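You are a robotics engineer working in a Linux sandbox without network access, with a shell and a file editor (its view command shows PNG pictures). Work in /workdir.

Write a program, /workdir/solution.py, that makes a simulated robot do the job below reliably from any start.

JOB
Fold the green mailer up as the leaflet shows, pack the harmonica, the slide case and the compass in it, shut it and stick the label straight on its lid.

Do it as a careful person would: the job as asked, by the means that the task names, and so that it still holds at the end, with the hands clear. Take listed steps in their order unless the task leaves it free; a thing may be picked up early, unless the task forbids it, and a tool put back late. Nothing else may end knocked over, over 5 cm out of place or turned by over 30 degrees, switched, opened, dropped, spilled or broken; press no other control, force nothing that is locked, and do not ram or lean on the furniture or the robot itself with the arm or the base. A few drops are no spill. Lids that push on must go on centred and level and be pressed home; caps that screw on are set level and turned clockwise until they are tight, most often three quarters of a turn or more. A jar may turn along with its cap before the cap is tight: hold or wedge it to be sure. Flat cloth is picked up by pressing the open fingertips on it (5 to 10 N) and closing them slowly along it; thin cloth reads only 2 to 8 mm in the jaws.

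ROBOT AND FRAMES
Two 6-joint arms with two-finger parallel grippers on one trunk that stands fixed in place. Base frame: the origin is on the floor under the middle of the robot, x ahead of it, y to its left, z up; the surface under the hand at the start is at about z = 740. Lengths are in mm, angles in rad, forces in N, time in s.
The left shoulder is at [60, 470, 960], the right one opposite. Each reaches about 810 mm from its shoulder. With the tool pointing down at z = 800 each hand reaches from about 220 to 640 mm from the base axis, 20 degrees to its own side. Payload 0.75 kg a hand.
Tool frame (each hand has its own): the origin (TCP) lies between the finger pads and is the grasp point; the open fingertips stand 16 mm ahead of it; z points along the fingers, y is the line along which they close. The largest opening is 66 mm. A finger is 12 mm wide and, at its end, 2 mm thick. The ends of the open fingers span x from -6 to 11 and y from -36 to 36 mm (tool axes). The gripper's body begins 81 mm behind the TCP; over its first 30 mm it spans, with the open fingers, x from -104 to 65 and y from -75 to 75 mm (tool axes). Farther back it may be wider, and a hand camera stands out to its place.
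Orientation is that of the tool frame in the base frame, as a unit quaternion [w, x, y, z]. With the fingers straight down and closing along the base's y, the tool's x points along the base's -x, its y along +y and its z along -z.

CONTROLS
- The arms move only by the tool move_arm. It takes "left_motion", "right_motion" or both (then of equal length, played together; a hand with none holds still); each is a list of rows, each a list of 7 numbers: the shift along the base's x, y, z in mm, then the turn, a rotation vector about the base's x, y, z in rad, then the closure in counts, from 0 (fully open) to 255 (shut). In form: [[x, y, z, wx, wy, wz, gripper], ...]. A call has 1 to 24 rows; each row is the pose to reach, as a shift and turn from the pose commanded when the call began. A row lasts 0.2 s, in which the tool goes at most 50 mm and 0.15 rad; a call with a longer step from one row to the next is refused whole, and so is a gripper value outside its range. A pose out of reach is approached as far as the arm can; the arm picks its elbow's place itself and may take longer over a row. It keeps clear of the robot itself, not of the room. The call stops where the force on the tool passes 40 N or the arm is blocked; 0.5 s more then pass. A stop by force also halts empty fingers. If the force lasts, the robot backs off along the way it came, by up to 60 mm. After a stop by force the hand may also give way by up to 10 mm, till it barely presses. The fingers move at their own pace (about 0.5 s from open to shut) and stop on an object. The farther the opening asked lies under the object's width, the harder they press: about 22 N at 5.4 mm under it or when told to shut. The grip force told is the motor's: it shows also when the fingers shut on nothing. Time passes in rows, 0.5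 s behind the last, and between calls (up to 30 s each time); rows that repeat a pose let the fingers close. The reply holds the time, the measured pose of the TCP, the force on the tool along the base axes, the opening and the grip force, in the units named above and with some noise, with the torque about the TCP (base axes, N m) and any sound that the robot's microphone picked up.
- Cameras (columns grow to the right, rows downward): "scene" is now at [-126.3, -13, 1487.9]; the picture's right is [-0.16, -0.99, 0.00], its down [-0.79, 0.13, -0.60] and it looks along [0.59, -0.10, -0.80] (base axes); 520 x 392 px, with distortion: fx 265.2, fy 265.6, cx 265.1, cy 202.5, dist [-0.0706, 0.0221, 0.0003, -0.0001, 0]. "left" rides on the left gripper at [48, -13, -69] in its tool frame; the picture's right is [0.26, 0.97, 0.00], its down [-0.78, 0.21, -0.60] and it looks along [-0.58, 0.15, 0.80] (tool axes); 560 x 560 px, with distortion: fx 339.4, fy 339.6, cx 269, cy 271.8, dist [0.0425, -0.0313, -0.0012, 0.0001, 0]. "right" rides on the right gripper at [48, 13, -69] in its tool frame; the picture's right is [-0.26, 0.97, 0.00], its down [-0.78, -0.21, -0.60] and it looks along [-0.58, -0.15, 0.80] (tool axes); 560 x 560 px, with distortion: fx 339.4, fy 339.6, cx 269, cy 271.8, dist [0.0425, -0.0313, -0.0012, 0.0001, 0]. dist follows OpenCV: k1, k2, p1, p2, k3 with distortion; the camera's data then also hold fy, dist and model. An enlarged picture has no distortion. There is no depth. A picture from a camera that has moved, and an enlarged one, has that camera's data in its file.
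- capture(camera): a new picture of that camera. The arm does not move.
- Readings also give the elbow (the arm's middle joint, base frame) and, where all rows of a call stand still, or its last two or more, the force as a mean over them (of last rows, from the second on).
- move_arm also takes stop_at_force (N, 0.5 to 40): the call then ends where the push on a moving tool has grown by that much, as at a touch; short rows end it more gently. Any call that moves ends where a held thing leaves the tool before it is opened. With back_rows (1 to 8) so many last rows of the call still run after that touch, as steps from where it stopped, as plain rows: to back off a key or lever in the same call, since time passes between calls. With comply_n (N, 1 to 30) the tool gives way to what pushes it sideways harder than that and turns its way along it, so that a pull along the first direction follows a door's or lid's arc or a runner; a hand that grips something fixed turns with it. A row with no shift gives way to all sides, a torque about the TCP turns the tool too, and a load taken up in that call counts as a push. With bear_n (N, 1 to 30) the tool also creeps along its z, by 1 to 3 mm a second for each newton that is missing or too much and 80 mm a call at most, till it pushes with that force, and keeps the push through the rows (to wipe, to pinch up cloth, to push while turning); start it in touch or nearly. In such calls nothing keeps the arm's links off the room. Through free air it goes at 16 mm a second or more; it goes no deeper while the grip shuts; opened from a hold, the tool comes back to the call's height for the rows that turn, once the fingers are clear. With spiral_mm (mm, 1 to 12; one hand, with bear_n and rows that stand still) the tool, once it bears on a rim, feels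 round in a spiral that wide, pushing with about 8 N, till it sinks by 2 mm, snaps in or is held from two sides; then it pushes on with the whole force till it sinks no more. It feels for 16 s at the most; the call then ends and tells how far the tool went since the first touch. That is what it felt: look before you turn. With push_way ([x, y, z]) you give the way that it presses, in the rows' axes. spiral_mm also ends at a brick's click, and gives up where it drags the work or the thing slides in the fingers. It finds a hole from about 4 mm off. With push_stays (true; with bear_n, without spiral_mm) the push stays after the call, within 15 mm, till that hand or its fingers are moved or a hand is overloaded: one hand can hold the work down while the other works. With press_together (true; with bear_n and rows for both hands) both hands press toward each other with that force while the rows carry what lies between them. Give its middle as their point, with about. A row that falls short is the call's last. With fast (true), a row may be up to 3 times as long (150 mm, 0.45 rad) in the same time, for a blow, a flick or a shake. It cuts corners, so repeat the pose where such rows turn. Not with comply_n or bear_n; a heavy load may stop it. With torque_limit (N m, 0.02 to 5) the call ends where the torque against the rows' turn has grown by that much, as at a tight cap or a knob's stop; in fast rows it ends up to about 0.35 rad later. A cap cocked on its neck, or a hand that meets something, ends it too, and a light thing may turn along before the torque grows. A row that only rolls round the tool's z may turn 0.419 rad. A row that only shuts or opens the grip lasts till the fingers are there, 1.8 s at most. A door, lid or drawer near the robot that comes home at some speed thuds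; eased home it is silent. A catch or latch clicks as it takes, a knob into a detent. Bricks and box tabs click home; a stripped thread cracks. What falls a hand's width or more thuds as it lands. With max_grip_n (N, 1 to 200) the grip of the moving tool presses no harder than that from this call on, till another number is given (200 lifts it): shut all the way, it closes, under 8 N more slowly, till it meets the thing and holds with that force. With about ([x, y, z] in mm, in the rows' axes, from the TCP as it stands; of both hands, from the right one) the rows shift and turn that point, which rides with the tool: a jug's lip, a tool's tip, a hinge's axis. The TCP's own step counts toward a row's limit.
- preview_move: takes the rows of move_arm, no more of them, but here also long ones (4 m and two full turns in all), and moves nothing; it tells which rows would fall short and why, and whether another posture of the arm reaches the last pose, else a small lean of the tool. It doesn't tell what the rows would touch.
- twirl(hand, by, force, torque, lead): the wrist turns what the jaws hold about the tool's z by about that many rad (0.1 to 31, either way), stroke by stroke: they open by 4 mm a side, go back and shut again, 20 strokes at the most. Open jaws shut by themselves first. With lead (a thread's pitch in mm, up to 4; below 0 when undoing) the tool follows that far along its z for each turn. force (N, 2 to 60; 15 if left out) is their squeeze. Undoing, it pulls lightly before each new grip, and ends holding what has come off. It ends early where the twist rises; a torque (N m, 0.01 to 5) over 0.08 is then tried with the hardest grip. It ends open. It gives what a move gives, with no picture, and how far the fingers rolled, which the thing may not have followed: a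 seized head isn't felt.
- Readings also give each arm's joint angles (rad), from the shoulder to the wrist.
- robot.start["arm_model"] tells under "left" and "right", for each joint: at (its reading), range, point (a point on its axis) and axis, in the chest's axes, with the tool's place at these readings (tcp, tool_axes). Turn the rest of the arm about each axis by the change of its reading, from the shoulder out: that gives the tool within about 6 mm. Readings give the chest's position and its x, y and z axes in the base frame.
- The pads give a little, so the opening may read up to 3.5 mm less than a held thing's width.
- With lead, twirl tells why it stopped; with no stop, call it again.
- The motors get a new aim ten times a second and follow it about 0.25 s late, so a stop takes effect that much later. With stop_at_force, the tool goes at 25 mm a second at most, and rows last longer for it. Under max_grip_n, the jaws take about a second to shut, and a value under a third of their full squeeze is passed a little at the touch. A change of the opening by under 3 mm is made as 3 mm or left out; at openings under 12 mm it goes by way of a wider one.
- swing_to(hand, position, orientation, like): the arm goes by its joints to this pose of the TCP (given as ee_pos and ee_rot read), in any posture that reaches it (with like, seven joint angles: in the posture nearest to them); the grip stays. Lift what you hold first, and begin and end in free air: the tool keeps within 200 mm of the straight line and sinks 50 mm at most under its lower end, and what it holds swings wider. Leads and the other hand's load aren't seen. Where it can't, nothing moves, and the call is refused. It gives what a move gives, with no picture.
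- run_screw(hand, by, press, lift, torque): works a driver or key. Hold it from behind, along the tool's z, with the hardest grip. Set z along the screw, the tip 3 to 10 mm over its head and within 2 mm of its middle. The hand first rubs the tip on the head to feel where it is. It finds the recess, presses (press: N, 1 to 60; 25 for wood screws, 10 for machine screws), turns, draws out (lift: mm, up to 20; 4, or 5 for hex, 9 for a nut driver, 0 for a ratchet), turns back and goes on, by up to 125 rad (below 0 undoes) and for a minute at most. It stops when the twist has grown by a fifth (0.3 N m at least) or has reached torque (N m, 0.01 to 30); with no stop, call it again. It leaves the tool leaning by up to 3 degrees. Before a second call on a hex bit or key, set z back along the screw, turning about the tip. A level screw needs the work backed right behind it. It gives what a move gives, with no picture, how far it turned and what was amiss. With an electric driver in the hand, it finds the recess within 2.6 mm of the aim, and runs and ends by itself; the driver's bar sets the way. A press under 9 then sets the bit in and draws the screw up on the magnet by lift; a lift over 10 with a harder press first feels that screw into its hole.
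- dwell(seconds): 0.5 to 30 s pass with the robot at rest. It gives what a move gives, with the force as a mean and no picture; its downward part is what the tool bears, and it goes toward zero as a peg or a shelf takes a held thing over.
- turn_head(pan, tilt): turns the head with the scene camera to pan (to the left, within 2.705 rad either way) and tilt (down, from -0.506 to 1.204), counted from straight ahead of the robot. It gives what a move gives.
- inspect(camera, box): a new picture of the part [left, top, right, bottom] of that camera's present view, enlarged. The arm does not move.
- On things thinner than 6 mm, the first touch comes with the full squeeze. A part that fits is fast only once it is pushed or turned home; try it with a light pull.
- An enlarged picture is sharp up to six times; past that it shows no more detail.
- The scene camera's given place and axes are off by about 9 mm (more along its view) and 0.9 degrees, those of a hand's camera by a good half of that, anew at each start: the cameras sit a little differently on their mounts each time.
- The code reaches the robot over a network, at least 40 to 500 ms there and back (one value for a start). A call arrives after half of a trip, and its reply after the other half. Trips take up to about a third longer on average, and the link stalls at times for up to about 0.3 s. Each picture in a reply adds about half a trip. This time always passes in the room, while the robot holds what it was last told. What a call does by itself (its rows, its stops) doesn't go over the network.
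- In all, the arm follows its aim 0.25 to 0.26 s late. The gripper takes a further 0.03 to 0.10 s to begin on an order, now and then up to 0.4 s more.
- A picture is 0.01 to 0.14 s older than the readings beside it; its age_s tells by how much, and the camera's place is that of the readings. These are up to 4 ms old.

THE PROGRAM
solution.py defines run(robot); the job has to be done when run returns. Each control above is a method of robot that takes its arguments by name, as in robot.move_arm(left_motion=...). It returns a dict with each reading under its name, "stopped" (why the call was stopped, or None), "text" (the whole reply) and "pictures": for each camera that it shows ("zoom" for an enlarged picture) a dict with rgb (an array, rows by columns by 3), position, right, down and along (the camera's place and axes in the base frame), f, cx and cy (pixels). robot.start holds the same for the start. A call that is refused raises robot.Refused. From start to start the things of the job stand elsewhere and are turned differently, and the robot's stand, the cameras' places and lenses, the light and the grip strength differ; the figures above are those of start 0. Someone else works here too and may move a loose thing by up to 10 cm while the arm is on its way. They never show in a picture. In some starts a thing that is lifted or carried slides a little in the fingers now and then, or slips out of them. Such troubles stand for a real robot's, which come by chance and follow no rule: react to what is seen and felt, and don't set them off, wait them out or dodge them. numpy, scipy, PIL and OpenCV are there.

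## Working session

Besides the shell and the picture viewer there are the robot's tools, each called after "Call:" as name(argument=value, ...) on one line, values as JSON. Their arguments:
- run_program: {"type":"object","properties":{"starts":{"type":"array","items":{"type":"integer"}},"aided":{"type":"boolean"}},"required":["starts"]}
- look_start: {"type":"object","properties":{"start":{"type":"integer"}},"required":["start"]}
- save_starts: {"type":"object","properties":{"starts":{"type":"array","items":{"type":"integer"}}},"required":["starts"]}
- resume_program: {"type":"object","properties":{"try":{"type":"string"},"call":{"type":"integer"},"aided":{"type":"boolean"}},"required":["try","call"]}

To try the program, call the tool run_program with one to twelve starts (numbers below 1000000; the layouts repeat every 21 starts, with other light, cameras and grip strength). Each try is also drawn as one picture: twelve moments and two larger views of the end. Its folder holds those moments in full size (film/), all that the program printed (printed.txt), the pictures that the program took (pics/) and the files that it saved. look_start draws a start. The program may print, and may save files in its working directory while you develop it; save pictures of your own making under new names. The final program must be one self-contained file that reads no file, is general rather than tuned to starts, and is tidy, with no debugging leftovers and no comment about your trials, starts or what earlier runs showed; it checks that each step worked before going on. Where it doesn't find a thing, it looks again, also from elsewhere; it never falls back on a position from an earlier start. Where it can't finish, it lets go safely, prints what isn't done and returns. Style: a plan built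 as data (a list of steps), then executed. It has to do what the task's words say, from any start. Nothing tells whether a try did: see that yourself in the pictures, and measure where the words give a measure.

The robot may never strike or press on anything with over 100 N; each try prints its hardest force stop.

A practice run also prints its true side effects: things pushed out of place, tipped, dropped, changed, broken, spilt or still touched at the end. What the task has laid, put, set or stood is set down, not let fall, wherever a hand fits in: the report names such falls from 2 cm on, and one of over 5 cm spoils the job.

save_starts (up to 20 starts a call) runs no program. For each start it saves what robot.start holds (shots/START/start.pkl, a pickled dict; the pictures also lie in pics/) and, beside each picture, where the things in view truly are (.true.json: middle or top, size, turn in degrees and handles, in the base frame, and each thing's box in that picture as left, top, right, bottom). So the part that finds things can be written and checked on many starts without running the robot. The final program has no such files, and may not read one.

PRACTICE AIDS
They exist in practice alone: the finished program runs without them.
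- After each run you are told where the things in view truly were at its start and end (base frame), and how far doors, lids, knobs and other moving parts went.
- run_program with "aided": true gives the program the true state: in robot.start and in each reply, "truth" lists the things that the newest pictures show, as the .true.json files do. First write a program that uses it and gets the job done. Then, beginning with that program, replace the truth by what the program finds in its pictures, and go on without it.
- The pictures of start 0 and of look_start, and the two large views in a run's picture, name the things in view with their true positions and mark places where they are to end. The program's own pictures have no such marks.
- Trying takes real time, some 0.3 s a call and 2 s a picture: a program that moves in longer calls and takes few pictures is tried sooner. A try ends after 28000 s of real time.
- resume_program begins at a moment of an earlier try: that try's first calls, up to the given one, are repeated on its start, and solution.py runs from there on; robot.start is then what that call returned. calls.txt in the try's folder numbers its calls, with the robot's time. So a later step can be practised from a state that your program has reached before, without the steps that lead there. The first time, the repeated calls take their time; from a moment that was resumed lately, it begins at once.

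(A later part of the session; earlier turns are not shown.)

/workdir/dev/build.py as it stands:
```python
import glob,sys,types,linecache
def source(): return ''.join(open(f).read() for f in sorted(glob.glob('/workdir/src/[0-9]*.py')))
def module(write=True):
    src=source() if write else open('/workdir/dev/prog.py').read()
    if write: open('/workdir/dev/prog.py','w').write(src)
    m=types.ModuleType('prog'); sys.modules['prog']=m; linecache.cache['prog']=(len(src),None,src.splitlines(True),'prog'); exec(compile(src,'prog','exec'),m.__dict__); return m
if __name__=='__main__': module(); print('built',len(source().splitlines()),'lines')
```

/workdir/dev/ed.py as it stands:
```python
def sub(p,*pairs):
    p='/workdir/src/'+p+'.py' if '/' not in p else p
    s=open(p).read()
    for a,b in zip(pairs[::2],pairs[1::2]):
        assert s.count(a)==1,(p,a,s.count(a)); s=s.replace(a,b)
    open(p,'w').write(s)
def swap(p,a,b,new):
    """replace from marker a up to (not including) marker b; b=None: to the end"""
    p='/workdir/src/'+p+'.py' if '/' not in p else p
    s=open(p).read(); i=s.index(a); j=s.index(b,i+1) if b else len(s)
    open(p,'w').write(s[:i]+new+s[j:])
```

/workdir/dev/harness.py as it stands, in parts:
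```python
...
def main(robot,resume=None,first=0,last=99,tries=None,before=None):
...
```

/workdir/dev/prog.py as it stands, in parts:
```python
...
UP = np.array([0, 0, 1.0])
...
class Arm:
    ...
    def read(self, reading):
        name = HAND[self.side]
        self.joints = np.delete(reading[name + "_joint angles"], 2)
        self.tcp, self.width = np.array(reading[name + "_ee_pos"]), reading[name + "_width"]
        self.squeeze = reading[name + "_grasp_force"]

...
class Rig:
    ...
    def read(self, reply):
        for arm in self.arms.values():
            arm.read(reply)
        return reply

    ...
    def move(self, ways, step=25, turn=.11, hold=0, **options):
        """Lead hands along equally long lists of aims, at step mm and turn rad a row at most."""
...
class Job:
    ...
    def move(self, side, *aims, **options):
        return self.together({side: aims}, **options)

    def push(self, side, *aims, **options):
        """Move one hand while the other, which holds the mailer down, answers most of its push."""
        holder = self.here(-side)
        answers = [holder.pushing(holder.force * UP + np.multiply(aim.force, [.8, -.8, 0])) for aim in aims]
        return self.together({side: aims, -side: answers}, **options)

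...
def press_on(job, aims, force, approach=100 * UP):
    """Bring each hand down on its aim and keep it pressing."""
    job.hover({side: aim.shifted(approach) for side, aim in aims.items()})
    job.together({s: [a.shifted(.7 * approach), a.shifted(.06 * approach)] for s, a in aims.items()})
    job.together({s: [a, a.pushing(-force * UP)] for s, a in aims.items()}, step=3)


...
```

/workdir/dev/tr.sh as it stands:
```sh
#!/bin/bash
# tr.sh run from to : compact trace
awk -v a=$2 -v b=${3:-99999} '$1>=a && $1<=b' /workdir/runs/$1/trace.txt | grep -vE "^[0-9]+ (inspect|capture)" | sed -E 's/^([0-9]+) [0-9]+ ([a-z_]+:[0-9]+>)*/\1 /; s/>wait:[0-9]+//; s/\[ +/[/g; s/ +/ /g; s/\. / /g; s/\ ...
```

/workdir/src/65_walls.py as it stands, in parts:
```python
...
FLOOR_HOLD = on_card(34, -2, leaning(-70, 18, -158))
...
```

```bash
cd /workdir && cat src/65_walls.py src/70_sides.py
```

```text
# ---------------------------------------------------------------- steps: front wall, back wall, ears

class Flat(namedtuple("Flat", "hinge outward length axes")):
    """A panel that lies on the table, and the open hand whose outer finger works at its cut edge."""

    def at(self, angle, beyond=0, off=-1, press=0, lift=0, width=OPEN):
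        cos, sin = cos_sin(angle)
        along, normal = cos * self.outward + sin * UP, cos * UP - sin * self.outward
        point = [*self.hinge, CARD / 2 + 6 * abs(self.axes[2, 0])] + (self.length + beyond) * along + off * normal
        return by_finger(point, self.axes, width, self.outward, lift * normal - press * along)


def pry(job, side, flat, top, press, seconds):
    """Stand a finger on the table, press it against the cut edge and take the edge up along its arc."""
    beside = flat.at(0, 8)
    job.travel(side, beside.shifted(70 * UP))
    job.move(side, beside.shifted(50 * UP), beside.shifted(6 * UP))
    job.move(side, beside, beside.pushing(-5 * UP), step=2.5)
    job.move(side, flat.at(0, 6, press=2, lift=-4), flat.at(0, press=press, lift=-4), step=2.5)
    job.move(side, *[flat.at(a, press=np.interp(a, (0, 40), (press, min(press, 9))), lift=1) for a in np.linspace(0, top, 9)], step=4)
    job.rig.wait(seconds)
    job.move(side, flat.at(.7 * top, press=4), flat.at(.5 * top, 4), flat.at(.4 * top, 14), step=10)


FRONT_WALL = Flat((20, -56.5), -DEEP, 58.8, rot_x(12) @ leaning(0, 0, 180))
FRONT_HOLD = on_card(-10, 19, leaning(32, 38, -150))
BACK_EAR = Flat((95, 82), ACROSS, 53, sideways(10))
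BACK_HOLD = on_card(0, 20, leaning(-78, 28, -170))
FLOOR_HOLD = on_card(34, -2, leaning(-70, 18, -158))


def behind_front(angle, force=0):
    """The outer finger behind the front wall, with its tip well past the wall's edge."""
    beyond, off, press, width = (np.interp(angle, (0, 12, 30, 60, 90, 120), values) for values in (
        (-1, -2, -5, -7, -8, -8), (-1, -9, -9, -6, -2, -2), (1.7, 1.7, 1.2, .6, 0, 0), (66, 66, 66, 60, 40, 20)))
    return FRONT_WALL.at(angle, beyond, off, force * press, force, width)


def nipping(tilt, down=0, width=61):
    """The inner fingertip on the floor beside the front crease, the outer one at the wall's cut edge."""
    return by_finger(np.array([45, -53, 4.0]), rot_x(-tilt) @ leaning(0, 0, 180), width, DEEP, -down * UP)


def front_work():
    return [(RIGHT, [nipping(10), nipping(32)]), (LEFT, [FRONT_HOLD]),
            (RIGHT, [behind_front(angle) for angle in (12, 90, 140)])]


def square_blank(job):
    make_room(job, *front_work())


def nip_front(job):
    """Squeeze the wall's edge against a finger that presses on the floor, and roll the hand about that finger."""
    start = nipping(-2.5, 0, OPEN)
    job.hover({RIGHT: start.shifted(70 * UP)})
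    job.move(RIGHT, start.shifted(45 * UP), start.shifted(6 * UP))
    job.rig.settle(RIGHT)
    job.move(RIGHT, start, start.pushing(-19 * UP), step=2.5)
    job.move(RIGHT, nipping(-2.5, 19, 63).opened(50), hold=4, max_grip_n=11)
    job.move(RIGHT, *[nipping(tilt, 19).opened(50) for tilt in (8, 20, 32)], turn=.06)
    job.rig.wait(12)
    job.move(RIGHT, nipping(17, 8).opened(50), turn=.06)
    job.move(RIGHT, nipping(17, 8).opened(OPEN), hold=1, max_grip_n=200)
    job.move(RIGHT, nipping(10).shifted(-8 * DEEP + 5 * UP).opened(OPEN), nipping(0).shifted(-15 * DEEP + 70 * UP).opened(OPEN),
             step=12)


def raise_front(job):
    make_room(job, *front_work())
    if job.state["front"] < 9:
        nip_front(job)
        job.state["front"] = 15
        job.park()
        job.look("front")
        demand(job.state["front"] >= 9, "the front wall did not come up")
    press_on(job, {LEFT: FRONT_HOLD}, 21)
    job.look()
    start = job.state["front"]
    job.travel(RIGHT, behind_front(start).shifted(50 * UP - 12 * DEEP))
    job.move(RIGHT, behind_front(start).shifted(-12 * DEEP), step=12)
    job.move(RIGHT, *[behind_front(a, 4) for a in np.linspace(start, 140, 14)], step=6)
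    job.rig.wait(20)
    job.move(RIGHT, *[behind_front(a) for a in np.linspace(130, 68, 5)], step=10)
    job.move(RIGHT, job.here(RIGHT).shifted(60 * UP))
    job.state["front"] = 80
    lift_off(job, LEFT)
    job.park()
    job.look("front")
    demand(job.state["front"] > 70, "the front wall does not stand")


def round_back(angle, swing, dip, width, x, radius=43, force=(0, 0, 0)):
    """The jaws round the back wall's right end, with the lower finger behind it."""
    rot, shift = fold_frames({"back": angle})["back"]
    (cos_swing, sin_swing), (cos_dip, sin_dip) = cos_sin(swing), cos_sin(dip)
    axes = (rot_x(-max(0, angle - 125) / 2) @ rot
            @ tool_axes([-cos_dip * cos_swing, -cos_dip * sin_swing, -sin_dip], UP))
    point = rot @ [x, 56.5 + radius, 0 if width else CARD / 2] + shift
    return Aim(point + axes[:, 1] * width / 2, axes, width, rot @ force)


def pinching_back(angle, down=0):
    return round_back(angle, 34, (85 - angle) / 10, 0, 82).pushing(-down * UP)


UNDER_BACK_EAR = [round_back(0, 0, 30, OPEN, x, radius).shifted(z * UP)
                  for x, radius, z in ((175, 35, 110), (160, 35, 30), (145, 38, 5))]


def back_work():
    return [(RIGHT, [BACK_EAR.at(0, 8)]), (LEFT, [BACK_HOLD]),
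            (RIGHT, [*UNDER_BACK_EAR, round_back(65, 10, 16, 45, 96), pinching_back(85), pinching_back(146)])]


def raise_back(job):
    """The lid hangs on the back wall's edge, so a finger gets under the wall by way of its ear."""
    make_room(job, *back_work())
    press_on(job, {LEFT: BACK_HOLD}, 18)
    job.look()
    for press in (9, 11, 8):
        if max(job.state["back"], job.state["right back ear"]) < 13:
            pry(job, RIGHT, BACK_EAR, 60, press, 6)
            job.move(RIGHT, BACK_EAR.at(26, 35).shifted(70 * UP))
            job.look("right back ear")
    demand(max(job.state["back"], job.state["right back ear"]) >= 13, "the back ear did not come up")
    job.travel(RIGHT, UNDER_BACK_EAR[0], wrist_bend(job, RIGHT, back_work()[-1][1]))
    job.move(RIGHT, *UNDER_BACK_EAR, step=20)
    job.rig.settle(RIGHT)
    job.move(RIGHT, round_back(0, 0, 30, OPEN, 110, 40).shifted(3 * UP),
             round_back(4, 0, 30, OPEN, 98, force=(-3, 0, 1)), step=6)
    job.move(RIGHT, round_back(20, 0, 28, 60, 96, force=(-2, 0, 5)), round_back(65, 10, 16, 45, 96, force=(-2, 0, 5)),
             step=6, turn=.06)
    job.rig.wait(5)
    job.move(RIGHT, round_back(22, 0, 22, 45, 100), round_back(22, 0, 22, 45, 82, 41), step=8, turn=.08)
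    job.move(RIGHT, *[round_back(*shape, 82, force=(0, 0, 2.5)) for shape in (
        (45, 6, 20, 40), (60, 15, 14, 35), (75, 26, 6, 28), (85, 34, 0, 22))], step=6, turn=.06)
    job.move(RIGHT, pinching_back(85), hold=4, max_grip_n=22)
    job.state.update({"back": 82, "right back ear": 10})
    demand(1.5 < job.rig.arms[RIGHT].width < 7, "the back wall is not between the fingers")
    job.move(RIGHT, pinching_back(85, 8))
    lift_off(job, LEFT, approach=70 * UP)
    job.park(LEFT)
    job.move(RIGHT, *[pinching_back(a, np.interp(a, (120, 146), (8, 13))) for a in np.linspace(85, 146, 8)],
             step=6, turn=.06)
    job.rig.wait(20)
    job.move(RIGHT, *[pinching_back(a, 5) for a in np.linspace(140, 88, 5)], pinching_back(87), step=6, turn=.06)
    job.move(RIGHT, pinching_back(87).opened(30), hold=1, max_grip_n=200)
    job.move(RIGHT, job.here(RIGHT).backed(90))
    job.park()
    job.look("back", "right back ear", lid=3)
    demand(job.state["back"] > 70, "the back wall does not stand")


class Tab(namedtuple("Tab", "name y tilt azimuths force")):
    """An ear or a wing. The shut fingers push it round at y, and swing between two azimuths."""

    def behind(self, state, angle, out=36, off=-4, push=0):
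        name = part(RIGHT, self.name)
        rot, shift = fold_frames({**state, name: angle})[name]
        return Aim(rot @ [PANELS[name].hinge[0] + out, self.y, CARD / 2 + off] + shift,
                   leaning(np.interp(angle, (-10, 152), self.azimuths), self.tilt, 0), 0,
                   push * self.force * (rot[:, 2] - .5 * (angle < 60) * rot[:, 0]))


EARS = [Tab("back ear", 80, 55, (16, -17), 0), Tab("front ear", -80, 45, (-14, 5), 0)]
WINGS = [Tab("wing", 160, 55, (16, -16), 3)]
OVERFOLD = 152


def fold_tabs(job, side, tabs, hold, force, approach):
    """Fold a side's ears or its wing so far that they spring back to a right angle."""
    make_room(job, (-side, [hold]), *[(side, [tab.behind(job.state, a, 45, -14) for a in (-10, 140)]) for tab in tabs])
    press_on(job, {-side: hold}, force, approach)
    job.look()
    for tab in tabs:
        start = job.state[part(side, tab.name)]
        if start > 80:
            continue
        clear = tab.behind(job.state, start - 10, 45, -14)
        job.travel(side, clear.shifted(55 * ACROSS + 70 * UP), wrist_bend(job, side, [clear, tab.behind(job.state, 140)]))
        job.move(side, clear.shifted(35 * ACROSS + 40 * UP), clear)
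        job.push(side, *[tab.behind(job.state, a, push=1) for a in np.linspace(start, OVERFOLD, 11)], step=9)
        job.rig.wait(16)
        clear = tab.behind(job.state, 75, off=-14)
        job.push(side, *[tab.behind(job.state, a) for a in np.linspace(OVERFOLD, 85, 4)], clear,
                 clear.shifted(50 * ACROSS + 55 * UP), step=14)
        job.state[part(side, tab.name)] = 90
    lift_off(job, -side, approach=approach)
    job.park()
    names = [part(side, tab.name) for tab in tabs]
    job.look(*names, front=6, back=6)
    demand(min(job.state[name] for name in names) > 78, "the card springs back too far")


def fold_ears(job, side):
    fold_tabs(job, side, EARS, FLOOR_HOLD, 15, 110 * UP)


def fold_wing(job, side):
    fold_tabs(job, side, WINGS, FLOOR_BRACE, 22, UNDER_LID)


# ---------------------------------------------------------------- steps: the side walls

SIDE_WALL = Flat((159.6, 0), ACROSS, 61, sideways(10))


def on_end(z, width=OPEN, down=0):
    """The flanks of the open fingers on the top edges of the ears, or on the finished side wall."""
    return Aim(np.array([88, 0, z]), leaning(0, 65, 0), width, -down * UP)


def inner_wall_back(folds, depth, off=-2):
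    """The point depth mm from the inner wall's crease, and the way to push there. The folds are
    those of the outer wall, the rim and the inner wall."""
    cos, sin = cos_sin(np.cumsum([*folds, 90]))
    ways = np.array([cos, np.zeros(4), sin])
    return ways @ [58, 6.8, depth, off] + [98.2, 0, CARD / 2], ways[:, -1]


def lifting(point, way, lean, force=0, width=OPEN):
    """The outer fingertip at a point, pushing that way."""
    return by_finger(np.array(point), sideways(lean), width, ACROSS, force * way)


def rolling(point, way, lean, force, width):
    """The inner fingertip at a point, pushing that way."""
    return by_finger(point - 3 * DEEP, rot_x(12) @ sideways(lean, True), width, -ACROSS, force * way)


def astride(z, lean, width, force=(0, 0, 0), x=100):
    """The jaws round the side wall, with the outer fingertip on its outside."""
    return by_finger(np.array([x, -3, z]), rot_x(12) @ sideways(lean, True), width, ACROSS, force)


UNDER_EDGE = [lifting((232, 0, 4), UP, 18), lifting((211, 0, 4), UP, 20), lifting((208, 0, 22), UP, 27, 1)]
STANDING_UP = [lifting(*inner_wall_back(folds, depth), lean, force) for folds, depth, lean, force in (
    ((25, 5, 22), 46, 35, 2), ((45, 8, 22), 37, 40, 2), ((70, 8, 20), 18, 48, 2), ((88, 8, 18), 7, 52, 3))]
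CREASING = [lifting(*inner_wall_back((90, rim, 20), depth), 52, force, width)
            for rim, depth, force, width in ((20, 8, 9, OPEN), (45, 10, 11, 56), (75, 11, 12, 30))]


def crease_side(job, side):
    """Stand the outer wall up and push close beside the rim, which folds the rim's outer crease first."""
    outer, roll = part(side, "outer"), part(side, "roll")
    make_room(job, (-side, [FLOOR_HOLD]), (side, [SIDE_WALL.at(0, 8), *UNDER_EDGE, *STANDING_UP, *CREASING]))
    press_on(job, {-side: FLOOR_HOLD}, 18, 110 * UP)
    job.look()
    job.travel(side, SIDE_WALL.at(15, 25).shifted(50 * UP))
    for top, press in ((40, 8), (46, 11), (50, 12)):
        if job.state[outer] + job.state[roll] < 9:
            pry(job, side, SIDE_WALL, top, press, 3)
            job.move(side, SIDE_WALL.at(15, 25).shifted(30 * UP))
            job.look(roll)
    demand(job.state[outer] + job.state[roll] >= 9, "the side wall's edge did not come up")
    job.move(side, UNDER_EDGE[0].shifted(8 * UP), step=12)
    job.move(side, *UNDER_EDGE, step=5)
    job.move(side, *STANDING_UP[:2], step=7)
    job.move(side, *STANDING_UP[2:], step=7); peek(job, '90')
    job.push(side, CREASING[0], step=3); peek(job, 'c0'); job.push(side, CREASING[1], step=3); peek(job, 'c1'); job.push(side, CREASING[2], step=3); peek(job, 'creased')
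    job.rig.wait(12)
    job.push(side, lifting(*inner_wall_back((85, 50, 20), 13), 52, 0, 45), lifting(*inner_wall_back((50, 35, 15), 13, -8), 52), step=8)
    job.move(side, job.here(side).backed(40).shifted(40 * UP))
    job.state.update({outer: 50, roll: 60})
    job.look(outer, roll)


def lock_side(job, side):
    """Roll the inner wall in, pinch both walls together and rock the hand till the tabs click home."""
    outer, roll = part(side, "outer"), part(side, "roll")
    lift_off(job, -side, approach=110 * UP)
    if job.state[part(-side, "roll")] > 150:
        press_on(job, {-side: on_end(63, 36)}, 10, 50 * UP)
    else:
        job.travel(-side, on_end(120))
        job.move(-side, on_end(110), on_end(72), step=20)
        job.move(-side, on_end(62), on_end(60, OPEN, 8), step=3)
        job.move(-side, on_end(51, 36, 8), step=1.5)
        job.state.update(front=88, back=88)
        peek(job, 'on ears')

    def inside(folds, lean, width, force=2, off=-2):
        return rolling(*inner_wall_back(folds, 44, off), lean, force, width)

    job.travel(side, inside((45, 30, 15), 14, 40, 0, -25).shifted(30 * UP))
    job.move(side, inside((45, 30, 15), 14, 40, 0, -15), inside((70, 45, 18), 18, 60), inside((90, 55, 20), 20, OPEN), step=8)
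    job.move(side, inside((90, 85, 25), 18, 56), step=6); peek(job, 'level')
    job.move(side, astride(16, 12, 43, x=101), astride(13, 5, 32, x=101), step=4, turn=.05); peek(job, '32')
    job.move(side, astride(14, 5, 24), step=2); peek(job, '24')
    said = job.move(side, astride(16, 5, 12).opened(0), step=2, hold=5, max_grip_n=200); peek(job, 'shut')
    for lean in (5, -2, -8, -14):
        if "click" not in said:
            said = job.move(side, astride(16, lean, 10, -8 * UP).opened(0), hold=1, turn=.03); peek(job, str(lean))
    job.state.update({outer: 90, roll: 180})
    job.move(side, astride(16, 0, 10).opened(0), turn=.05)
    job.move(side, astride(16, 0, 10).opened(34), hold=2)
    job.move(side, job.here(side).backed(85), step=15)
    lift_off(job, -side, approach=60 * UP)
    job.park()
    job.look(outer, roll, **{part(-side, ear.name): 5 for ear in EARS})
    demand(job.state[outer] > 80 and job.state[roll] > 160, "the side wall's tabs did not take")
    job.state.update({outer: 90, roll: 180, **{part(side, ear.name): 90 for ear in EARS}})
```

```bash
cd /workdir && cat src/75_packing.py src/80_lid.py src/85_label.py src/90_plan.py; cat dev/gap.py dev/ed.py; dev/tr.sh 087_start11 293 345
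```

```text
# ---------------------------------------------------------------- step: pack an item

Place = namedtuple("Place", "tip picked laid turns")
ALONG, CROSSWISE = leaning(0, 0, 0), rot_x(10) @ sideways(0, True)
PLACES = {
    "harmonica": Place((0, 33, 16), ALONG, rot_x(30) @ ALONG, (0, 180)),
    "slide case": Place((-32, -16, 10), CROSSWISE, CROSSWISE, range(0, 360, 90)),
    "compass": Place((35, -16, 10), CROSSWISE, CROSSWISE, range(0, 360, 30)),
}
GENTLE_GRIP = 13


def best_grasp(job, name, block):
    """The grasp in the item's own frame that leaves the joints and the fingers the most room."""
    others = cKDTree(np.vstack([card_points(job.pose, job.state),
                                *[thing.points() for n, thing in job.things.items() if n not in (name, "board")]]))
    balls = hand_balls(OPEN)

    def merit(grasp):
        aim = grasp.based(block.pose, RIGHT)
        room = (free_room(others, aim.tip + (balls[:, :3] - TIP) @ aim.axes.T) - balls[:, 3]).min()
        return min(freedom(RIGHT, [aim, aim.shifted(100 * UP)]), 20 + 2 * room)

    return max((Aim(np.array([0, 0, block.base + 6.0]), rot_z(turn) @ PLACES[name].picked, OPEN)
                for turn in PLACES[name].turns), key=merit)


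def holds(job, name):
    return abs(job.rig.arms[RIGHT].width - ITEMS[name].size[1]) < 6


def pick(job, name):
    """Take an item, after a second look at it from close by."""
    block = job.locate_item(name)
    grasp = best_grasp(job, name, block)
    job.travel(RIGHT, grasp.shifted(100 * UP), pose=block.pose)
    job.move(RIGHT, grasp.shifted(70 * UP), pose=block.pose)
    job.rig.settle(RIGHT)
    seen = find_item(job.hand_picture(RIGHT), name, around(block.pose, 80), .6)
    print(name, block, seen)
    demand(seen and np.linalg.norm(seen.pose[:2] - block.pose[:2]) < 12, f"the {name} was moved")
    symmetry = np.radians(PLACES[name].turns[1])
    turned = 0 if ITEMS[name].round else (seen.pose[2] - block.pose[2] + symmetry / 2) % symmetry - symmetry / 2
    pose = np.r_[seen.pose[:2], block.pose[2] + turned]
    job.move(RIGHT, grasp.shifted(22 * UP), pose=pose, step=20)
    job.rig.settle(RIGHT)
    job.move(RIGHT, grasp, pose=pose, step=8)
    job.move(RIGHT, grasp.opened(0), pose=pose, hold=3, max_grip_n=GENTLE_GRIP)
    demand(holds(job, name), f"the {name} is not between the fingers")
    del job.things[name]
    job.load[RIGHT] = [(x, 0, 13, 30) for x in (-30, 0, 30)]
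    job.move(RIGHT, grasp.opened(0).shifted(110 * UP), pose=pose, step=20)


def pack(job, name):
    place = PLACES[name]
    laid = Aim(np.array(place.tip, float), place.laid, 0)
    make_room(job, (RIGHT, [laid, laid.backed(125)]))
    pick(job, name)
    job.hover({RIGHT: laid.backed(125)})
    demand(holds(job, name), f"the {name} slipped out")
    job.move(RIGHT, laid.backed(15), step=15)
    job.rig.settle(RIGHT)
    job.move(RIGHT, laid, step=5)
    job.move(RIGHT, laid.opened(ITEMS[name].size[1] + 8), hold=2, max_grip_n=200)
    job.load[RIGHT] = ()
    job.move(RIGHT, job.here(RIGHT).backed(110), step=20)
    seen = find_item(job.hand_picture(RIGHT), name, around(job.pose, 100), .3)
    print(name, seen and to_local(job.pose, [*seen.pose[:2], 0]), seen)
    job.park()


# ---------------------------------------------------------------- steps: the tuck flap and the lid

UPRIGHT = {"back": 90}


def round_flap(angle, width, down=0, out=14):
    """The jaws round the tuck flap of the upright lid."""
    rot, shift = fold_frames({**UPRIGHT, "flap": angle})["flap"]
    return Aim(rot @ [0, 224.5 + out, CARD / 2] + shift, rot @ rot_x(-90) @ ALONG, width, -down * UP)


def over_corner(lid, flap, down, back=22, gap=0, tilt=None, width=None):
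    """One fingertip on the lid, back mm from the flap's crease. Unless the hand's tilt and
    opening are given, the other one is on the flap and holds it at its angle."""
    folds = {**UPRIGHT, "lid": lid, "flap": flap}
    on_lid = on_panel(folds, "lid", 0, 224.5 - back, -CARD / 2 - gap)
    if tilt is None:
        span = on_lid - on_panel(folds, "flap", 0, 224.5 + 34, -CARD / 2)
        tilt, width = np.degrees(np.arctan2(span[2], span[1])), np.linalg.norm(span)
    return by_finger(on_lid, rot_x(tilt) @ ALONG, width, rot_x(tilt) @ DEEP, -down * UP)


ABOVE_LID = over_corner(0, 60, 0, -45, 3, 0, 38)
TUCKING = [over_corner(lid, 118, np.interp(lid, (13, 50), (9, 5))) for lid in (13, 20, 28, 36, 44, 52, 60, 68)]
CLOSING = [over_corner(71, 105, 4, tilt=35, width=55), over_corner(74, 100, 4, tilt=10, width=OPEN),
           over_corner(90, 90, 4, tilt=10, width=OPEN), over_corner(90, 90, 12, tilt=10, width=OPEN)]


def lid_work():
    return [(RIGHT, [round_flap(0, 40, out=70), *[round_flap(a, 0) for a in (0, 50, 102)]]),
            (RIGHT, [ABOVE_LID, *TUCKING[::3], *CLOSING[:3]])]


def fold_flap(job):
    make_room(job, *lid_work())
    job.hover({RIGHT: round_flap(0, 40, out=85)})
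    job.move(RIGHT, round_flap(0, 40, out=70), round_flap(0, 40), step=15)
    job.rig.settle(RIGHT)
    job.move(RIGHT, round_flap(0, 0), hold=4, max_grip_n=22)
    demand(1 < job.rig.arms[RIGHT].width < 7, "the flap is not between the fingers")
    job.move(RIGHT, *[round_flap(a, 0, 6) for a in np.linspace(0, 102, 10)], step=6, turn=.06)
    job.rig.wait(16)
    job.move(RIGHT, *[round_flap(a, 0, 4) for a in np.linspace(102, 70, 5)], round_flap(68, 0), step=6, turn=.08)
    job.move(RIGHT, round_flap(68, 24), hold=1, max_grip_n=200)
    job.move(RIGHT, round_flap(68, 24, out=75), step=20)
    job.state["flap"] = 58
    job.park()
    job.look("flap", lid=5)
    demand(job.state["flap"] > 40, "the flap springs back too far")


def shut_lid(job):
    """Grip lid and flap over their corner, which holds the flap in, and bring both down into the mailer."""
    make_room(job, *lid_work())
    job.hover({RIGHT: ABOVE_LID.shifted(35 * UP)})
    job.move(RIGHT, ABOVE_LID.shifted(20 * UP), ABOVE_LID, step=15)
    job.rig.settle(RIGHT)
    job.move(RIGHT, over_corner(2, 60, 2, -20, 3, 0, 38), over_corner(5, 60, 5, 0, 3, 0, 42),
             over_corner(10, 60, 8, 20, 2, 0, 42), step=6); peek(job, 'down')
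    job.move(RIGHT, TUCKING[0], step=3); peek(job, 'grip')
    job.move(RIGHT, *TUCKING[1:5], step=6, turn=.06); peek(job, '44')
    job.move(RIGHT, *TUCKING[5:], step=6, turn=.06); peek(job, '68')
    job.move(RIGHT, *CLOSING, step=4); peek(job, 'shut')
    job.rig.wait(15)
    job.move(RIGHT, job.here(RIGHT).pushing((0, 0, 0)).shifted(70 * UP), step=10)
    job.state.update(lid=90, flap=90)
    job.park()
    job.look("lid")
    demand(job.state["lid"] > 85, "the lid does not stay shut")


# ---------------------------------------------------------------- step: the label

LID_TOP = 58.5
FREE_LENGTH = 65.5
DABBING = leaning(0, 42, 0)


def at_label(y, z, width, pitch=58):
    """The jaws one above the other, pointing along the label, with the lower fingertip at (y, z)."""
    return by_finger(np.array([0, y, z]), rot_x(-pitch) @ tool_axes([*cos_sin(78), 0], -UP), width, -UP)


def laying(slope, lift=0, width=0, back=0):
    """The held end of the label while its far end lies on the lid."""
    cos, sin = cos_sin(slope)
    length = FREE_LENGTH - np.interp(slope, (9, 34), (1.5, 0))
    return at_label(LABEL_SIZE[1] / 2 - length * cos - back, LID_TOP + length * sin + lift, width, 42)


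def dab(y, z, down=0):
    return Aim(np.array([0, y, LID_TOP + z]), DABBING, 0, -down * UP)


def take_label(job):
    label = job.locate_label()
    job.travel(LEFT, at_label(-55, 150, 50), pose=label)
    job.move(LEFT, at_label(-55, 120, 50), at_label(-52, 62, 50), pose=label, step=20)
    job.rig.settle(LEFT); job.hand_picture(LEFT); print(label, job.robot.T.get('label'))
    job.move(LEFT, at_label(-32, 62, 50), at_label(-30, 71, 50), at_label(-27, 78, 46), pose=label, step=4); job.hand_picture(LEFT)
    job.move(LEFT, at_label(-27, 82, 20), at_label(-28, 88, 0), pose=label, step=3, hold=4, max_grip_n=20); job.hand_picture(LEFT)
    job.move(LEFT, at_label(-32, 105, 0), at_label(-32, 160, 0), pose=label, step=6); job.hand_picture(LEFT)
    job.load[LEFT] = [(0, 0, 50, 40)]


def stick_label(job):
    make_room(job, (LEFT, [laying(42, 70), laying(9), laying(9, 0, 14, 30)]), (RIGHT, [dab(32, 0), dab(-33, 0)]))
    take_label(job)
    job.hover({LEFT: laying(42, 70)})
    job.move(LEFT, laying(42, 12), step=12)
    job.rig.settle(LEFT); job.hand_picture(LEFT); print(job.pose, job.robot.T.get('label')); peek(job)
    job.move(LEFT, laying(42, -2), *map(laying, (34, 26, 18, 9)), step=4); job.hand_picture(LEFT); peek(job)
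    job.load[LEFT] = ()
    job.travel(RIGHT, dab(40, 50).backed(50))
    for y in (32, 16):
        job.move(RIGHT, dab(y, 14), dab(y, 3.5), dab(y, 2.5, 6), step=6, hold=2)
        job.move(RIGHT, dab(y, 14 if y > 20 else 2.5, 0 if y > 20 else 6), step=8)
    job.move(LEFT, laying(9, 0, 14), hold=2, max_grip_n=200)
    job.move(LEFT, laying(9, 0, 14, 10), laying(9, 0, 14, 30), step=3)
    job.move(LEFT, laying(9, 60, 14, 50), step=15)
    job.park(LEFT)
    for y in (0, -12, -24, -33):
        job.move(RIGHT, job.here(RIGHT).pushing((0, 0, 0)).shifted(11 * UP), dab(y, 14), dab(y, 3.5), dab(y, 2.5, 6), step=6, hold=2)
    lift_off(job, RIGHT, approach=70 * UP)
    job.park()
    job.look(); print(job.pose, job.robot.T.get('label'))


# ---------------------------------------------------------------- the plan

def let_go(job):
    """Ease both hands, open what they grip, draw them back and park them."""
    for side, arm in sorted(job.rig.arms.items(), key=lambda item: -item[1].aim.tip[2]):
        eased = arm.aim.pushing((0, 0, 0))
        if eased.tip[2] < TABLE + 200:
            gripping = arm.squeeze > 4 and arm.width > 1
            job.rig.move({side: [eased.opened(OPEN) if gripping else eased]}, hold=2, max_grip_n=200)
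            job.rig.move({side: [arm.aim.backed(40), arm.aim.backed(70).shifted(40 * UP)]}, step=15)
    job.park()


Step = namedtuple("Step", "aim action arguments", defaults=((),))
PLAN = [
    Step("find the things and calibrate", survey),
    Step("square the blank", square_blank),
    Step("raise the front wall", raise_front),
    Step("raise the back wall", raise_back),
    Step("fold the right ears in", fold_ears, (RIGHT,)),
    Step("fold the left ears in", fold_ears, (LEFT,)),
    Step("crease the right side", crease_side, (RIGHT,)),
    Step("lock the right side", lock_side, (RIGHT,)),
    Step("crease the left side", crease_side, (LEFT,)),
    Step("lock the left side", lock_side, (LEFT,)),
    Step("fold the right wing", fold_wing, (RIGHT,)),
    Step("fold the left wing", fold_wing, (LEFT,)),
    *[Step(f"pack the {name}", pack, (name,)) for name in ITEMS],
    Step("fold the tuck flap", fold_flap),
    Step("shut the lid", shut_lid),
    Step("stick the label on", stick_label),
]
TRIES = 3


def carry_out(job, step):
    for _ in range(TRIES):
        try:
            step.action(job, *step.arguments)
            return True
        except (Failed, job.robot.Refused) as trouble:
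            print(f"Trouble while trying to {step.aim}: {trouble}")
        try:
            let_go(job)
        except (Failed, job.robot.Refused) as trouble:
            print(f"Trouble while letting go: {trouble}")
    return False


def run(robot):
    job = Job(robot)
    for number, step in enumerate(PLAN):
        if not carry_out(job, step):
            print("Not done:", "; ".join(step.aim for step in PLAN[number:]))
            return
    print("The mailer is folded, packed, shut and labelled.")
import sys; sys.path.insert(0,'/workdir/dev')
import numpy as np, build, model as M
P=build.module(); np.set_printoptions(precision=1,suppress=True,linewidth=200)
def parts(side,aim,box=M.BOX):
    aim=aim.mirrored(side); return M.hand(P.HAND[side],aim.tip,aim.axes,aim.width or 0,box)[0]
def gap(aims,folds=None,box=M.BOX,skip=(),n=3):
    ps={s:parts(s,a,box) for s,a in aims.items()}; out={}
    for s in ps: out.update(M.gaps(ps[s],(ps[-s] if s==1 and -s in ps else [])+(M.card(folds) if folds is not None else []),box,skip))
    return M.worst(out,n)+' free '+' '.join('%d'%max(P.freedom(s,[a.based(box,s)],b) for b in (False,True)) for s,a in aims.items())
def sub(p,*pairs):
    p='/workdir/src/'+p+'.py' if '/' not in p else p
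    s=open(p).read()
    for a,b in zip(pairs[::2],pairs[1::2]):
        assert s.count(a)==1,(p,a,s.count(a)); s=s.replace(a,b)
    open(p,'w').write(s)
def swap(p,a,b,new):
    """replace from marker a up to (not including) marker b; b=None: to the end"""
    p='/workdir/src/'+p+'.py' if '/' not in p else p
    s=open(p).read(); i=s.index(a); j=s.index(b,i+1) if b else len(s)
    open(p,'w').write(s[:i]+new+s[j:])
293 SNAP 8 crease the left side
294 LOOK 391,13,-89.0 d[1.1 -0.5 0 ] F=90/? B=87/? lfe=90/90 lbe=92/91 rfe=90/? rbe=90/? ro=90/? rr=180/79+-1 
298 LOOK 390,13,-89.2 d[0.2 -0.6 -0.1] F=91/90 B=87/87 lfe=90/90 lbe=92/? rfe=90/89 rbe=90/? ro=90/89 rr=180/79+100 
299 press_on:1154 |r [0 -9 7] e[0.1 -0.5 -4.3] f[10 -6 3] w66/0 
300 press_on:1155 |r [-1 -8 3] e[-0.6 -1.5 -0.6] f[-10 5 24] w66/0 
301 slide_mailer:1217 |r [29 -1 4] e[6.5 -0.2 -0.3] f[-11 2 14] w66/0 
302 lift_off:1160 |r [1 -51 133] e[0.7 0.1 -0.8] f[2 0 -4] w66/0 
306 LOOK 400,-16,-89.0 d[1.4 -0.6 -0 ] F=90/? B=88/? lfe=90/? lbe=92/? rfe=90/89 rbe=90/? ro=90/89 rr=180/79+100 
311 LOOK 400,-16,-89.2 d[1.1 -0.6 -0.2] F=90/90 B=88/88 lfe=90/? lbe=92/? rfe=90/89 rbe=90/89 ro=90/89 rr=180/79+100 
312 press_on:1154 |r [38 -3 11] e[3.7 -0.7 -0.7] f[-2 1 2] w0/18 
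313 press_on:1155 |r [39 -3 4] e[4.5 -1.5 -1.2] f[3 -1 25] w0/18 
314 LOOK 400,-16,-89.2 d[0.3 -0 -0.1] F=90/90 B=88/88 lfe=90/89 lbe=92/? rfe=90/89 rbe=90/89 ro=90/89 rr=180/79+100 
317 pry:1257 |l [-197 -2 10] e[-0.7 -1.6 -1.6] f[1 1 3] w66/0 
318 pry:1258 |l [-197 -3 6] e[-1.2 -2.7 -0.3] f[0 -1 15] w66/0 
319 pry:1259 |l [-186 -2 6] e[1.9 -2.4 -0 ] f[-11 -2 5] w66/1 
320 pry:1260 |l [-173 -2 45] e[1.7 -2.4 -0.5] f[-7 1 -1] w66/1 
321 wait:378 |l [-171 -2 47] e[3.3 -2.4 1 ] f[-7 0 0] w66/1 |r [39 -4 4] e[4.7 -1.3 -1.2] f[1 -1 25] w0/18 
322 pry:1262 |l [-201 -2 24] e[-1.2 -1.7 -2.4] f[5 5 -4] w66/0 
323 crease_side:1494 |l [-212 -2 57] e[-1.8 -2.1 -1.5] f[3 6 -3] w66/0 
324 LOOK 400,-16,-89.2 d[0.5 -0.1 -0.2] F=90/90 B=88/88 lfe=90/? lbe=92/? lr=12/0+12 rfe=90/89 rbe=90/89 ro=90/89 rr=180/79+100 
325 crease_side:1497 |l [-202 0 21] e[-1.2 0.2 -0.8] f[1 0 3] w66/0 
326 crease_side:1498 |l [-180 -2 36] e[-1.3 -1.7 -1.1] f[3 6 -4] w66/0 
327 crease_side:1499 |l [-129 1 103] e[0.4 0.5 -0.9] f[-2 0 -3] w66/0 
328 crease_side:1500 |l [-75 0 99] e[2.7 0 -0.3] f[-5 -2 3] w66/1 
329 PEEK 90 li=15 lt=6 lo=90 rt=79 ro=89 rfe=89 ri=100 rbe=89 F=90 x=402 y=-15 yaw=-89
330 crease_side:1501 |l [-69 -3 97] e[2.7 -3.4 -2.3] f[-5 -4 3] w66/0 |r [32 -10 4] e[-2.8 -7.3 -0.4] f[3 -2 2] w0/19 
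331 PEEK c0 li=13 lt=2 lo=81 lfe=89 lbe=91 rfe=89 ri=100 B=88 F=90 x=398 y=-36 yaw=-90
332 crease_side:1501 |l [-66 -8 82] e[2.1 -7.7 -9.9] f[-1 -1 2] w56/0 |r [29 -12 4] e[-5.9 -9.2 -1 ] f[-7 2 12] w0/18 
333 PEEK c1 li=13 lo=77 lfe=89 lbe=91 rfe=89 ri=100 B=88 F=90 x=398 y=-43 yaw=-90
334 crease_side:1501 |l [-82 -7 53] e[-11 -7.4 -21.5] f[-1 -1 2] w30/0 |r [31 -12 4] e[-4 -9.2 -1.1] f[-12 1 21] w0/18 
335 PEEK creased li=9 lo=60 lfe=89 lbe=91 rfe=89 ri=100 B=88 F=90 x=397 y=-45 yaw=-90
336 wait:378 |l [-84 -8 50] e[-12.7 -7.7 -24.3] f[-2 0 2] w30/0 |r [32 -12 3] e[-2.6 -9.2 -1.3] f[-10 0 21] w0/19 
337 crease_side:1503 |l [-123 -2 89] e[-1.6 -1.6 -3.6] f[4 4 -5] w66/0 |r [32 -12 4] e[-2.2 -9.2 -1.2] f[0 -5 17] w0/18 
338 crease_side:1504 |l [-152 -1 155] e[0.6 -0.8 -2 ] f[3 5 -3] w66/0 
339 LOOK 398,-47,-89.4 d[2.7 -0.6 0.6] F=88/90 B=89/88 lfe=90/89 lbe=92/91 lo=41/? lr=17/-1+9 rfe=90/89 rbe=90/89 ro=90/89 rr=180/79+100 
339 END 8 crease the left side True 398,-47,-89.4 d[2.7 -0.6 0.6] F=88/90 B=89/88 lfe=90/89 lbe=92/91 lo=41/? lr=17/-1+9 rfe=90/89 rbe=90/89 ro=90/89 rr=180/79+100
339 SNAP 9 lock the left side
340 lift_off:1160 |r [2 -1 115] e[-0.8 -1.1 -0.2] f[1 -1 -4] w0/18 
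345 LOOK 399,-48,-89.6 d[1.9 -0.3 0.4] F=89/? B=88/? lfe=90/? lbe=92/? lo=41/? lr=17/0+9 rfe=90/89 rbe=90/89 ro=90/89 rr=180/79+100 
```

```bash
cd /workdir && python3 - <<'E'
import sys; sys.path.insert(0,'dev')
from ed import *
swap('50_job','\n    def push(self',None,'\n')
s=open('src/65_walls.py').read().replace('job.push(','job.move('); open('src/65_walls.py','w').write(s)
s=open('src/70_sides.py').read().replace('job.push(','job.move('); open('src/70_sides.py','w').write(s)
sub('70_sides','press_on(job, {-side: FLOOR_HOLD}, 18, 110 * UP)','press_on(job, {-side: FLOOR_HOLD}, 20, 110 * UP)')
E
python3 dev/build.py
cat > solution.py <<'E'
import sys; sys.path.insert(0,'/workdir/dev')
from harness import *
def run(robot): main(robot,resume=('086_start11',293),first=8,tries=1)
E
```

```text
built 1795 lines
```

Call:
resume_program(try="086_start11", call=293, aided=true)

```text
start 11: the program ran to its end; ended at 926 s after 137 calls; force stops 0; side effects: none; picture: runs/088_start11/film.png
truly, at the start (base frame, mm): green mailer middle [356.0, -4.0, 741.0], turned -90.0 degrees; harmonica middle [379.0, -297.0, 757.0], turned 5.0 degrees; green mailer inside top [360.0, -4.0, 743.0], turned -90.0 degrees; slide case middle [365.0, -468.0, 756.0], turned 6.0 degrees; compass middle [402.0, -382.0, 756.0], turned -18.0 degrees; label middle [367.0, 372.0, 815.0], turned -97.0 degrees; green mailer front wall middle [271.0, -4.0, 741.0], turned to 0.0 degrees (shut 90.0, open 0.0); green mailer left front ear middle [272.0, 116.0, 741.0], turned to -0.0 degrees (shut 90.0, open 0.0); green mailer left outer wall middle [357.0, 123.0, 741.0], turned to -0.0 degrees (shut 90.0, open 0.0); green mailer right front ear middle [271.0,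 -123.0, 741.0], turned to -0.0 degrees (shut 90.0, open 0.0); green mailer back wall middle [442.0, -5.0, 741.0], turned to -0.0 degrees (shut 90.0, open 0.0); green mailer right outer wall middle [355.0, -132.0, 741.0], turned to -0.0 degrees (shut 90.0, open 0.0); green mailer left wall top middle [357.0, 156.0, 741.0], turned to 0.0 degrees (shut 90.0, open 0.0); green mailer left back ear middle [441.0, 115.0, 741.0], turned to 0.0 degrees (shut 90.0, open 0.0); green mailer right wall top middle [355.0, -164.0, 741.0], turned to 0.0 degrees (shut 90.0, open 0.0); green mailer left inner wall middle [357.0, 187.0, 741.0], turned to 0.0 degrees (shut 90.0, open 0.0)
truly, at the end (base frame, mm): green mailer middle [399.0, -19.0, 741.0], turned -89.0 degrees; harmonica middle [379.0, -297.0, 757.0], turned 5.0 degrees; green mailer inside top [403.0, -19.0, 743.0], turned -89.0 degrees; slide case middle [365.0, -468.0, 756.0], turned 6.0 degrees; compass middle [402.0, -382.0, 756.0], turned -18.0 degrees; label middle [367.0, 372.0, 815.0], turned -97.0 degrees; label feeder middle [412.0, 366.0, 777.0], turned -97.0 degrees; keepsake board middle [382.0, -382.0, 744.0], turned 2.0 degrees; green mailer right lid wing middle [438.0, -104.0, 856.0], turned to 93.7 degrees (shut 90.0, open 0.0); green mailer right wall top middle [400.0, -114.0, 799.0], turned to 93.6 degrees (shut 90.0, open 0.0); green mailer right outer wall middle [400.0, -117.0, 771.0], turned to 89.5 degrees (shut 90.0, open 0.0); green mailer right inner wall middle [400.0, -110.0, 771.0], turned to 85.7 degrees (shut 90.0, open 0.0); green mailer left lid wing middle [436.0, 68.0, 856.0], turned to 92.2 degrees (shut 90.0, open 0.0); green mailer left wall top middle [397.0, 77.0, 800.0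], turned to 80.6 degrees (shut 90.0, open 0.0); green mailer left outer wall middle [397.0, 80.0, 771.0], turned to 89.6 degrees (shut 90.0, open 0.0); green mailer left inner wall middle [398.0, 73.0, 772.0], turned to 98.6 degrees (shut 90.0, open 0.0)
truly, parts that move: green mailer front wall turns from 90 (shut) to 0 (open) degrees: 0 at the start, 0 to 90.5 on the way, 90.4 at the end; green mailer left front ear turns from 90 (shut) to 0 (open) degrees: -0 at the start, -0 to 93.9 on the way, 89.5 at the end; green mailer left outer wall turns from 90 (shut) to 0 (open) degrees: -0 at the start, -0 to 90.6 on the way, 89.6 at the end; green mailer right front ear turns from 90 (shut) to 0 (open) degrees: -0 at the start, -0 to -0 on the way, -0 at the end; green mailer back wall turns from 90 (shut) to 0 (open) degrees: -0 at the start, -0 to 89.3 on the way, 89.2 at the end; green mailer right outer wall turns from 90 (shut) to 0 (open) degrees: -0 at the start, -0 to 89.6 on the way, 89.5 at the end; green mailer left wall top turns from 90 (shut) to 0 (open) degrees: 0 at the start, 0 to 98.4 on the way, 80.6 at the end; green mailer left back ear turns from 90 (shut) to 0 (open) degrees: 0 at the start, 0 to 94.6 on the way, 89.5 at the end
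harmonica Block(pose=array([ 377.3, -299.8,    0.1]), size=(100, 27, 18), base=8) None
Trouble while trying to pack the harmonica: the harmonica was moved
FAILED 12 pack the harmonica @419 397,-20,-89.3 d[ 0.7  0.3 -0.3] F=89/? B=88/? lfe=90/89 lbe=90/? lo=90/89 lr=180/80+-1 lw=93/92 rfe=90/? rbe=92/? ro=90/89 rr=180/93+85 rw=94/93
```

```bash
cd /workdir; grep -E "PEEK|END|click|stopped" runs/088_start11/trace.txt | cut -c1-200
```

```text
329 PEEK 90 li=13 lt=6 lo=90 rt=79 lbe=91 ro=89 ri=100 B=88 F=90 x=403 y=-14 yaw=-89
331 PEEK c0 li=17 lt=18 lo=90 rt=79 lbe=92 ro=89 ri=100 B=88 F=90 x=403 y=-14 yaw=-89
333 PEEK c1 li=17 lt=62 lo=90 lfe=93 rt=79 lbe=94 ro=89 ri=100 F=90 x=403 y=-14 yaw=-89
335 PEEK creased li=15 lt=98 lo=88 lfe=89 rt=79 lbe=91 ro=89 ri=100 F=90 x=403 y=-14 yaw=-89
339 END 8 crease the left side True 401,-15,-89.6 d[ 0.4 -0.1 -0.5] F=90/90 B=88/88 lfe=90/? lbe=92/? lo=50/? lr=67/58+11 rfe=90/? rbe=90/? ro=90/89 rr=180/79+100
352 PEEK level li=34 lt=81 lo=81 lfe=89 rt=90 lbe=89 ro=89 ri=89 x=402 y=-16 yaw=-90
354 PEEK 32 li=55 lt=98 lo=88 lfe=89 rt=93 lbe=89 ro=89 ri=86 F=90 x=402 y=-18 yaw=-90
356 PEEK 24 li=62 lt=98 lo=89 lfe=89 rt=94 lbe=89 ro=89 ri=85 F=90 x=401 y=-18 yaw=-89
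358 PEEK shut li=106 lt=74 lo=89 lfe=89 rt=95 lbe=89 ro=89 ri=85 x=401 y=-18 yaw=-89
360 PEEK 5 li=105 lt=74 lo=89 lfe=89 rt=95 lbe=89 ro=89 ri=85 x=401 y=-18 yaw=-89
361 775 lock_side:1528  |l [-91  -4  18] e[ 4.  -1.2  2.5] f[-4 -4 12] w8/21 heard: click, click
362 PEEK -2 li=100 lt=80 lo=90 lfe=89 rt=95 lbe=89 ro=89 ri=85 F=90 x=401 y=-18 yaw=-89
373 END 9 lock the left side True 400,-19,-89.1 d[ 1.2 -0.5 -0.1] F=89/? B=89/? lfe=90/89 lbe=92/? lo=89/89 lr=169/80+-1 rfe=90/? rbe=92/? ro=90/89 rr=180/95+85
396 END 10 fold the right wing True 398,-18,-89.1 d[ 1.   0.3 -0.1] F=90/? B=88/? lfe=90/89 lbe=90/? lo=90/89 lr=180/80+-1 rfe=90/? rbe=92/? ro=90/89 rr=180/93+85 rw=94/93
419 END 11 fold the left wing True 397,-20,-89.4 d[ 0.9  0.3 -0.3] F=89/? B=88/? lfe=90/89 lbe=90/? lo=90/89 lr=180/80+-1 lw=93/92 rfe=90/? rbe=92/? ro=90/89 rr=180/93+85 rw=94/93
430 END 12 pack the harmonica False 397,-20,-89.3 d[ 0.7  0.3 -0.3] F=89/? B=88/? lfe=90/89 lbe=90/? lo=90/89 lr=180/80+-1 lw=93/92 rfe=90/? rbe=92/? ro=90/89 rr=180/93+85 rw=94/93
```

```bash
cd /workdir; dev/tr.sh 088_start11 419 440; ls runs/088_start11/pics | tail -5; ls runs/088_start11/*.pkl; cat dev/logs.py
```

```text
419 LOOK 397,-20,-89.4 d[0.9 0.3 -0.3] F=89/? B=88/? lfe=90/89 lbe=90/? lo=90/89 lr=180/80+-1 lw=93/92 rfe=90/? rbe=92/? ro=90/89 rr=180/93+85 rw=94/93 
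419 END 11 fold the left wing True 397,-20,-89.4 d[0.9 0.3 -0.3] F=89/? B=88/? lfe=90/89 lbe=90/? lo=90/89 lr=180/80+-1 lw=93/92 rfe=90/? rbe=92/? ro=90/89 rr=180/93+85 rw=94/93
419 SNAP 12 pack the harmonica
420 LOOK 397,-20,-89.3 d[0.7 0.3 -0.3] F=89/? B=88/? lfe=90/89 lbe=90/? lo=90/89 lr=180/80+-1 lw=93/92 rfe=90/? rbe=92/? ro=90/89 rr=180/93+85 rw=94/93 
423 pick:1576 |r [280 -25 84] e[0.3 -1.7 -0.1] f[-1 1 3] w66/0 
424 settle:470 |r [281 -22 83] e[1.4 0.8 -1.4] f[2 -5 0] w66/0 
425 settle:470 |r [283 -24 81] e[2.6 -1 -2.5] f[-3 7 -2] w66/0 
426 settle:470 |r [279 -22 85] e[-1.3 1.1 0.7] f[1 -1 -3] w66/0 
428 let_go:1748 |r [278 -21 86] e[-2.3 2.1 1.7] f[1 1 -4] w66/0 
429 let_go:1749 |r [278 -24 194] e[-1.7 -0.8 0.4] f[0 0 -4] w66/0 
430 END 12 pack the harmonica False 397,-20,-89.3 d[0.7 0.3 -0.3] F=89/? B=88/? lfe=90/89 lbe=90/? lo=90/89 lr=180/80+-1 lw=93/92 rfe=90/? rbe=92/? ro=90/89 rr=180/93+85 rw=94/93
430 SNAP end
479_zoom.png
480_zoom.json
480_zoom.png
486_right.json
486_right.png
runs/088_start11/log.pkl
runs/088_start11/snap_293.pkl
runs/088_start11/snap_339.pkl
runs/088_start11/snap_373.pkl
runs/088_start11/snap_396.pkl
runs/088_start11/snap_419.pkl
runs/088_start11/snap_430.pkl
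import sys,glob,pickle,cv2,os; sys.path.insert(0,'/workdir/dev')
import numpy as np, build
P=build.module(); np.set_printoptions(precision=1,suppress=True,linewidth=200)
def pictures(run):
    """log entries that carry a picture taken on purpose, with rgb"""
    L=pickle.load(open('/workdir/runs/%s/log.pkl'%run,'rb')); F=sorted(glob.glob('/workdir/runs/%s/pics/*.png'%run)); out=[]
    E=[(e,k) for e in L for k in e['pictures']]
    for (e,k),f in zip(E[::-1],F[::-1]):
        assert f.endswith(k+'.png'),(f,k)
        out.append({**e,'kind':k,'file':f,'view':{**e['pictures'][k],'rgb':cv2.imread(f)[...,::-1].copy()}})
    return out[::-1]
def fixed(e):
    c=e['kw']['camera']
    if c=='scene': return P.nudged(e['view'],e['scene_error'])
    s=-1 if c=='left' else 1
    return P.hand_view(s,e['joints'][s],e['view'],e['errors'][s])
```

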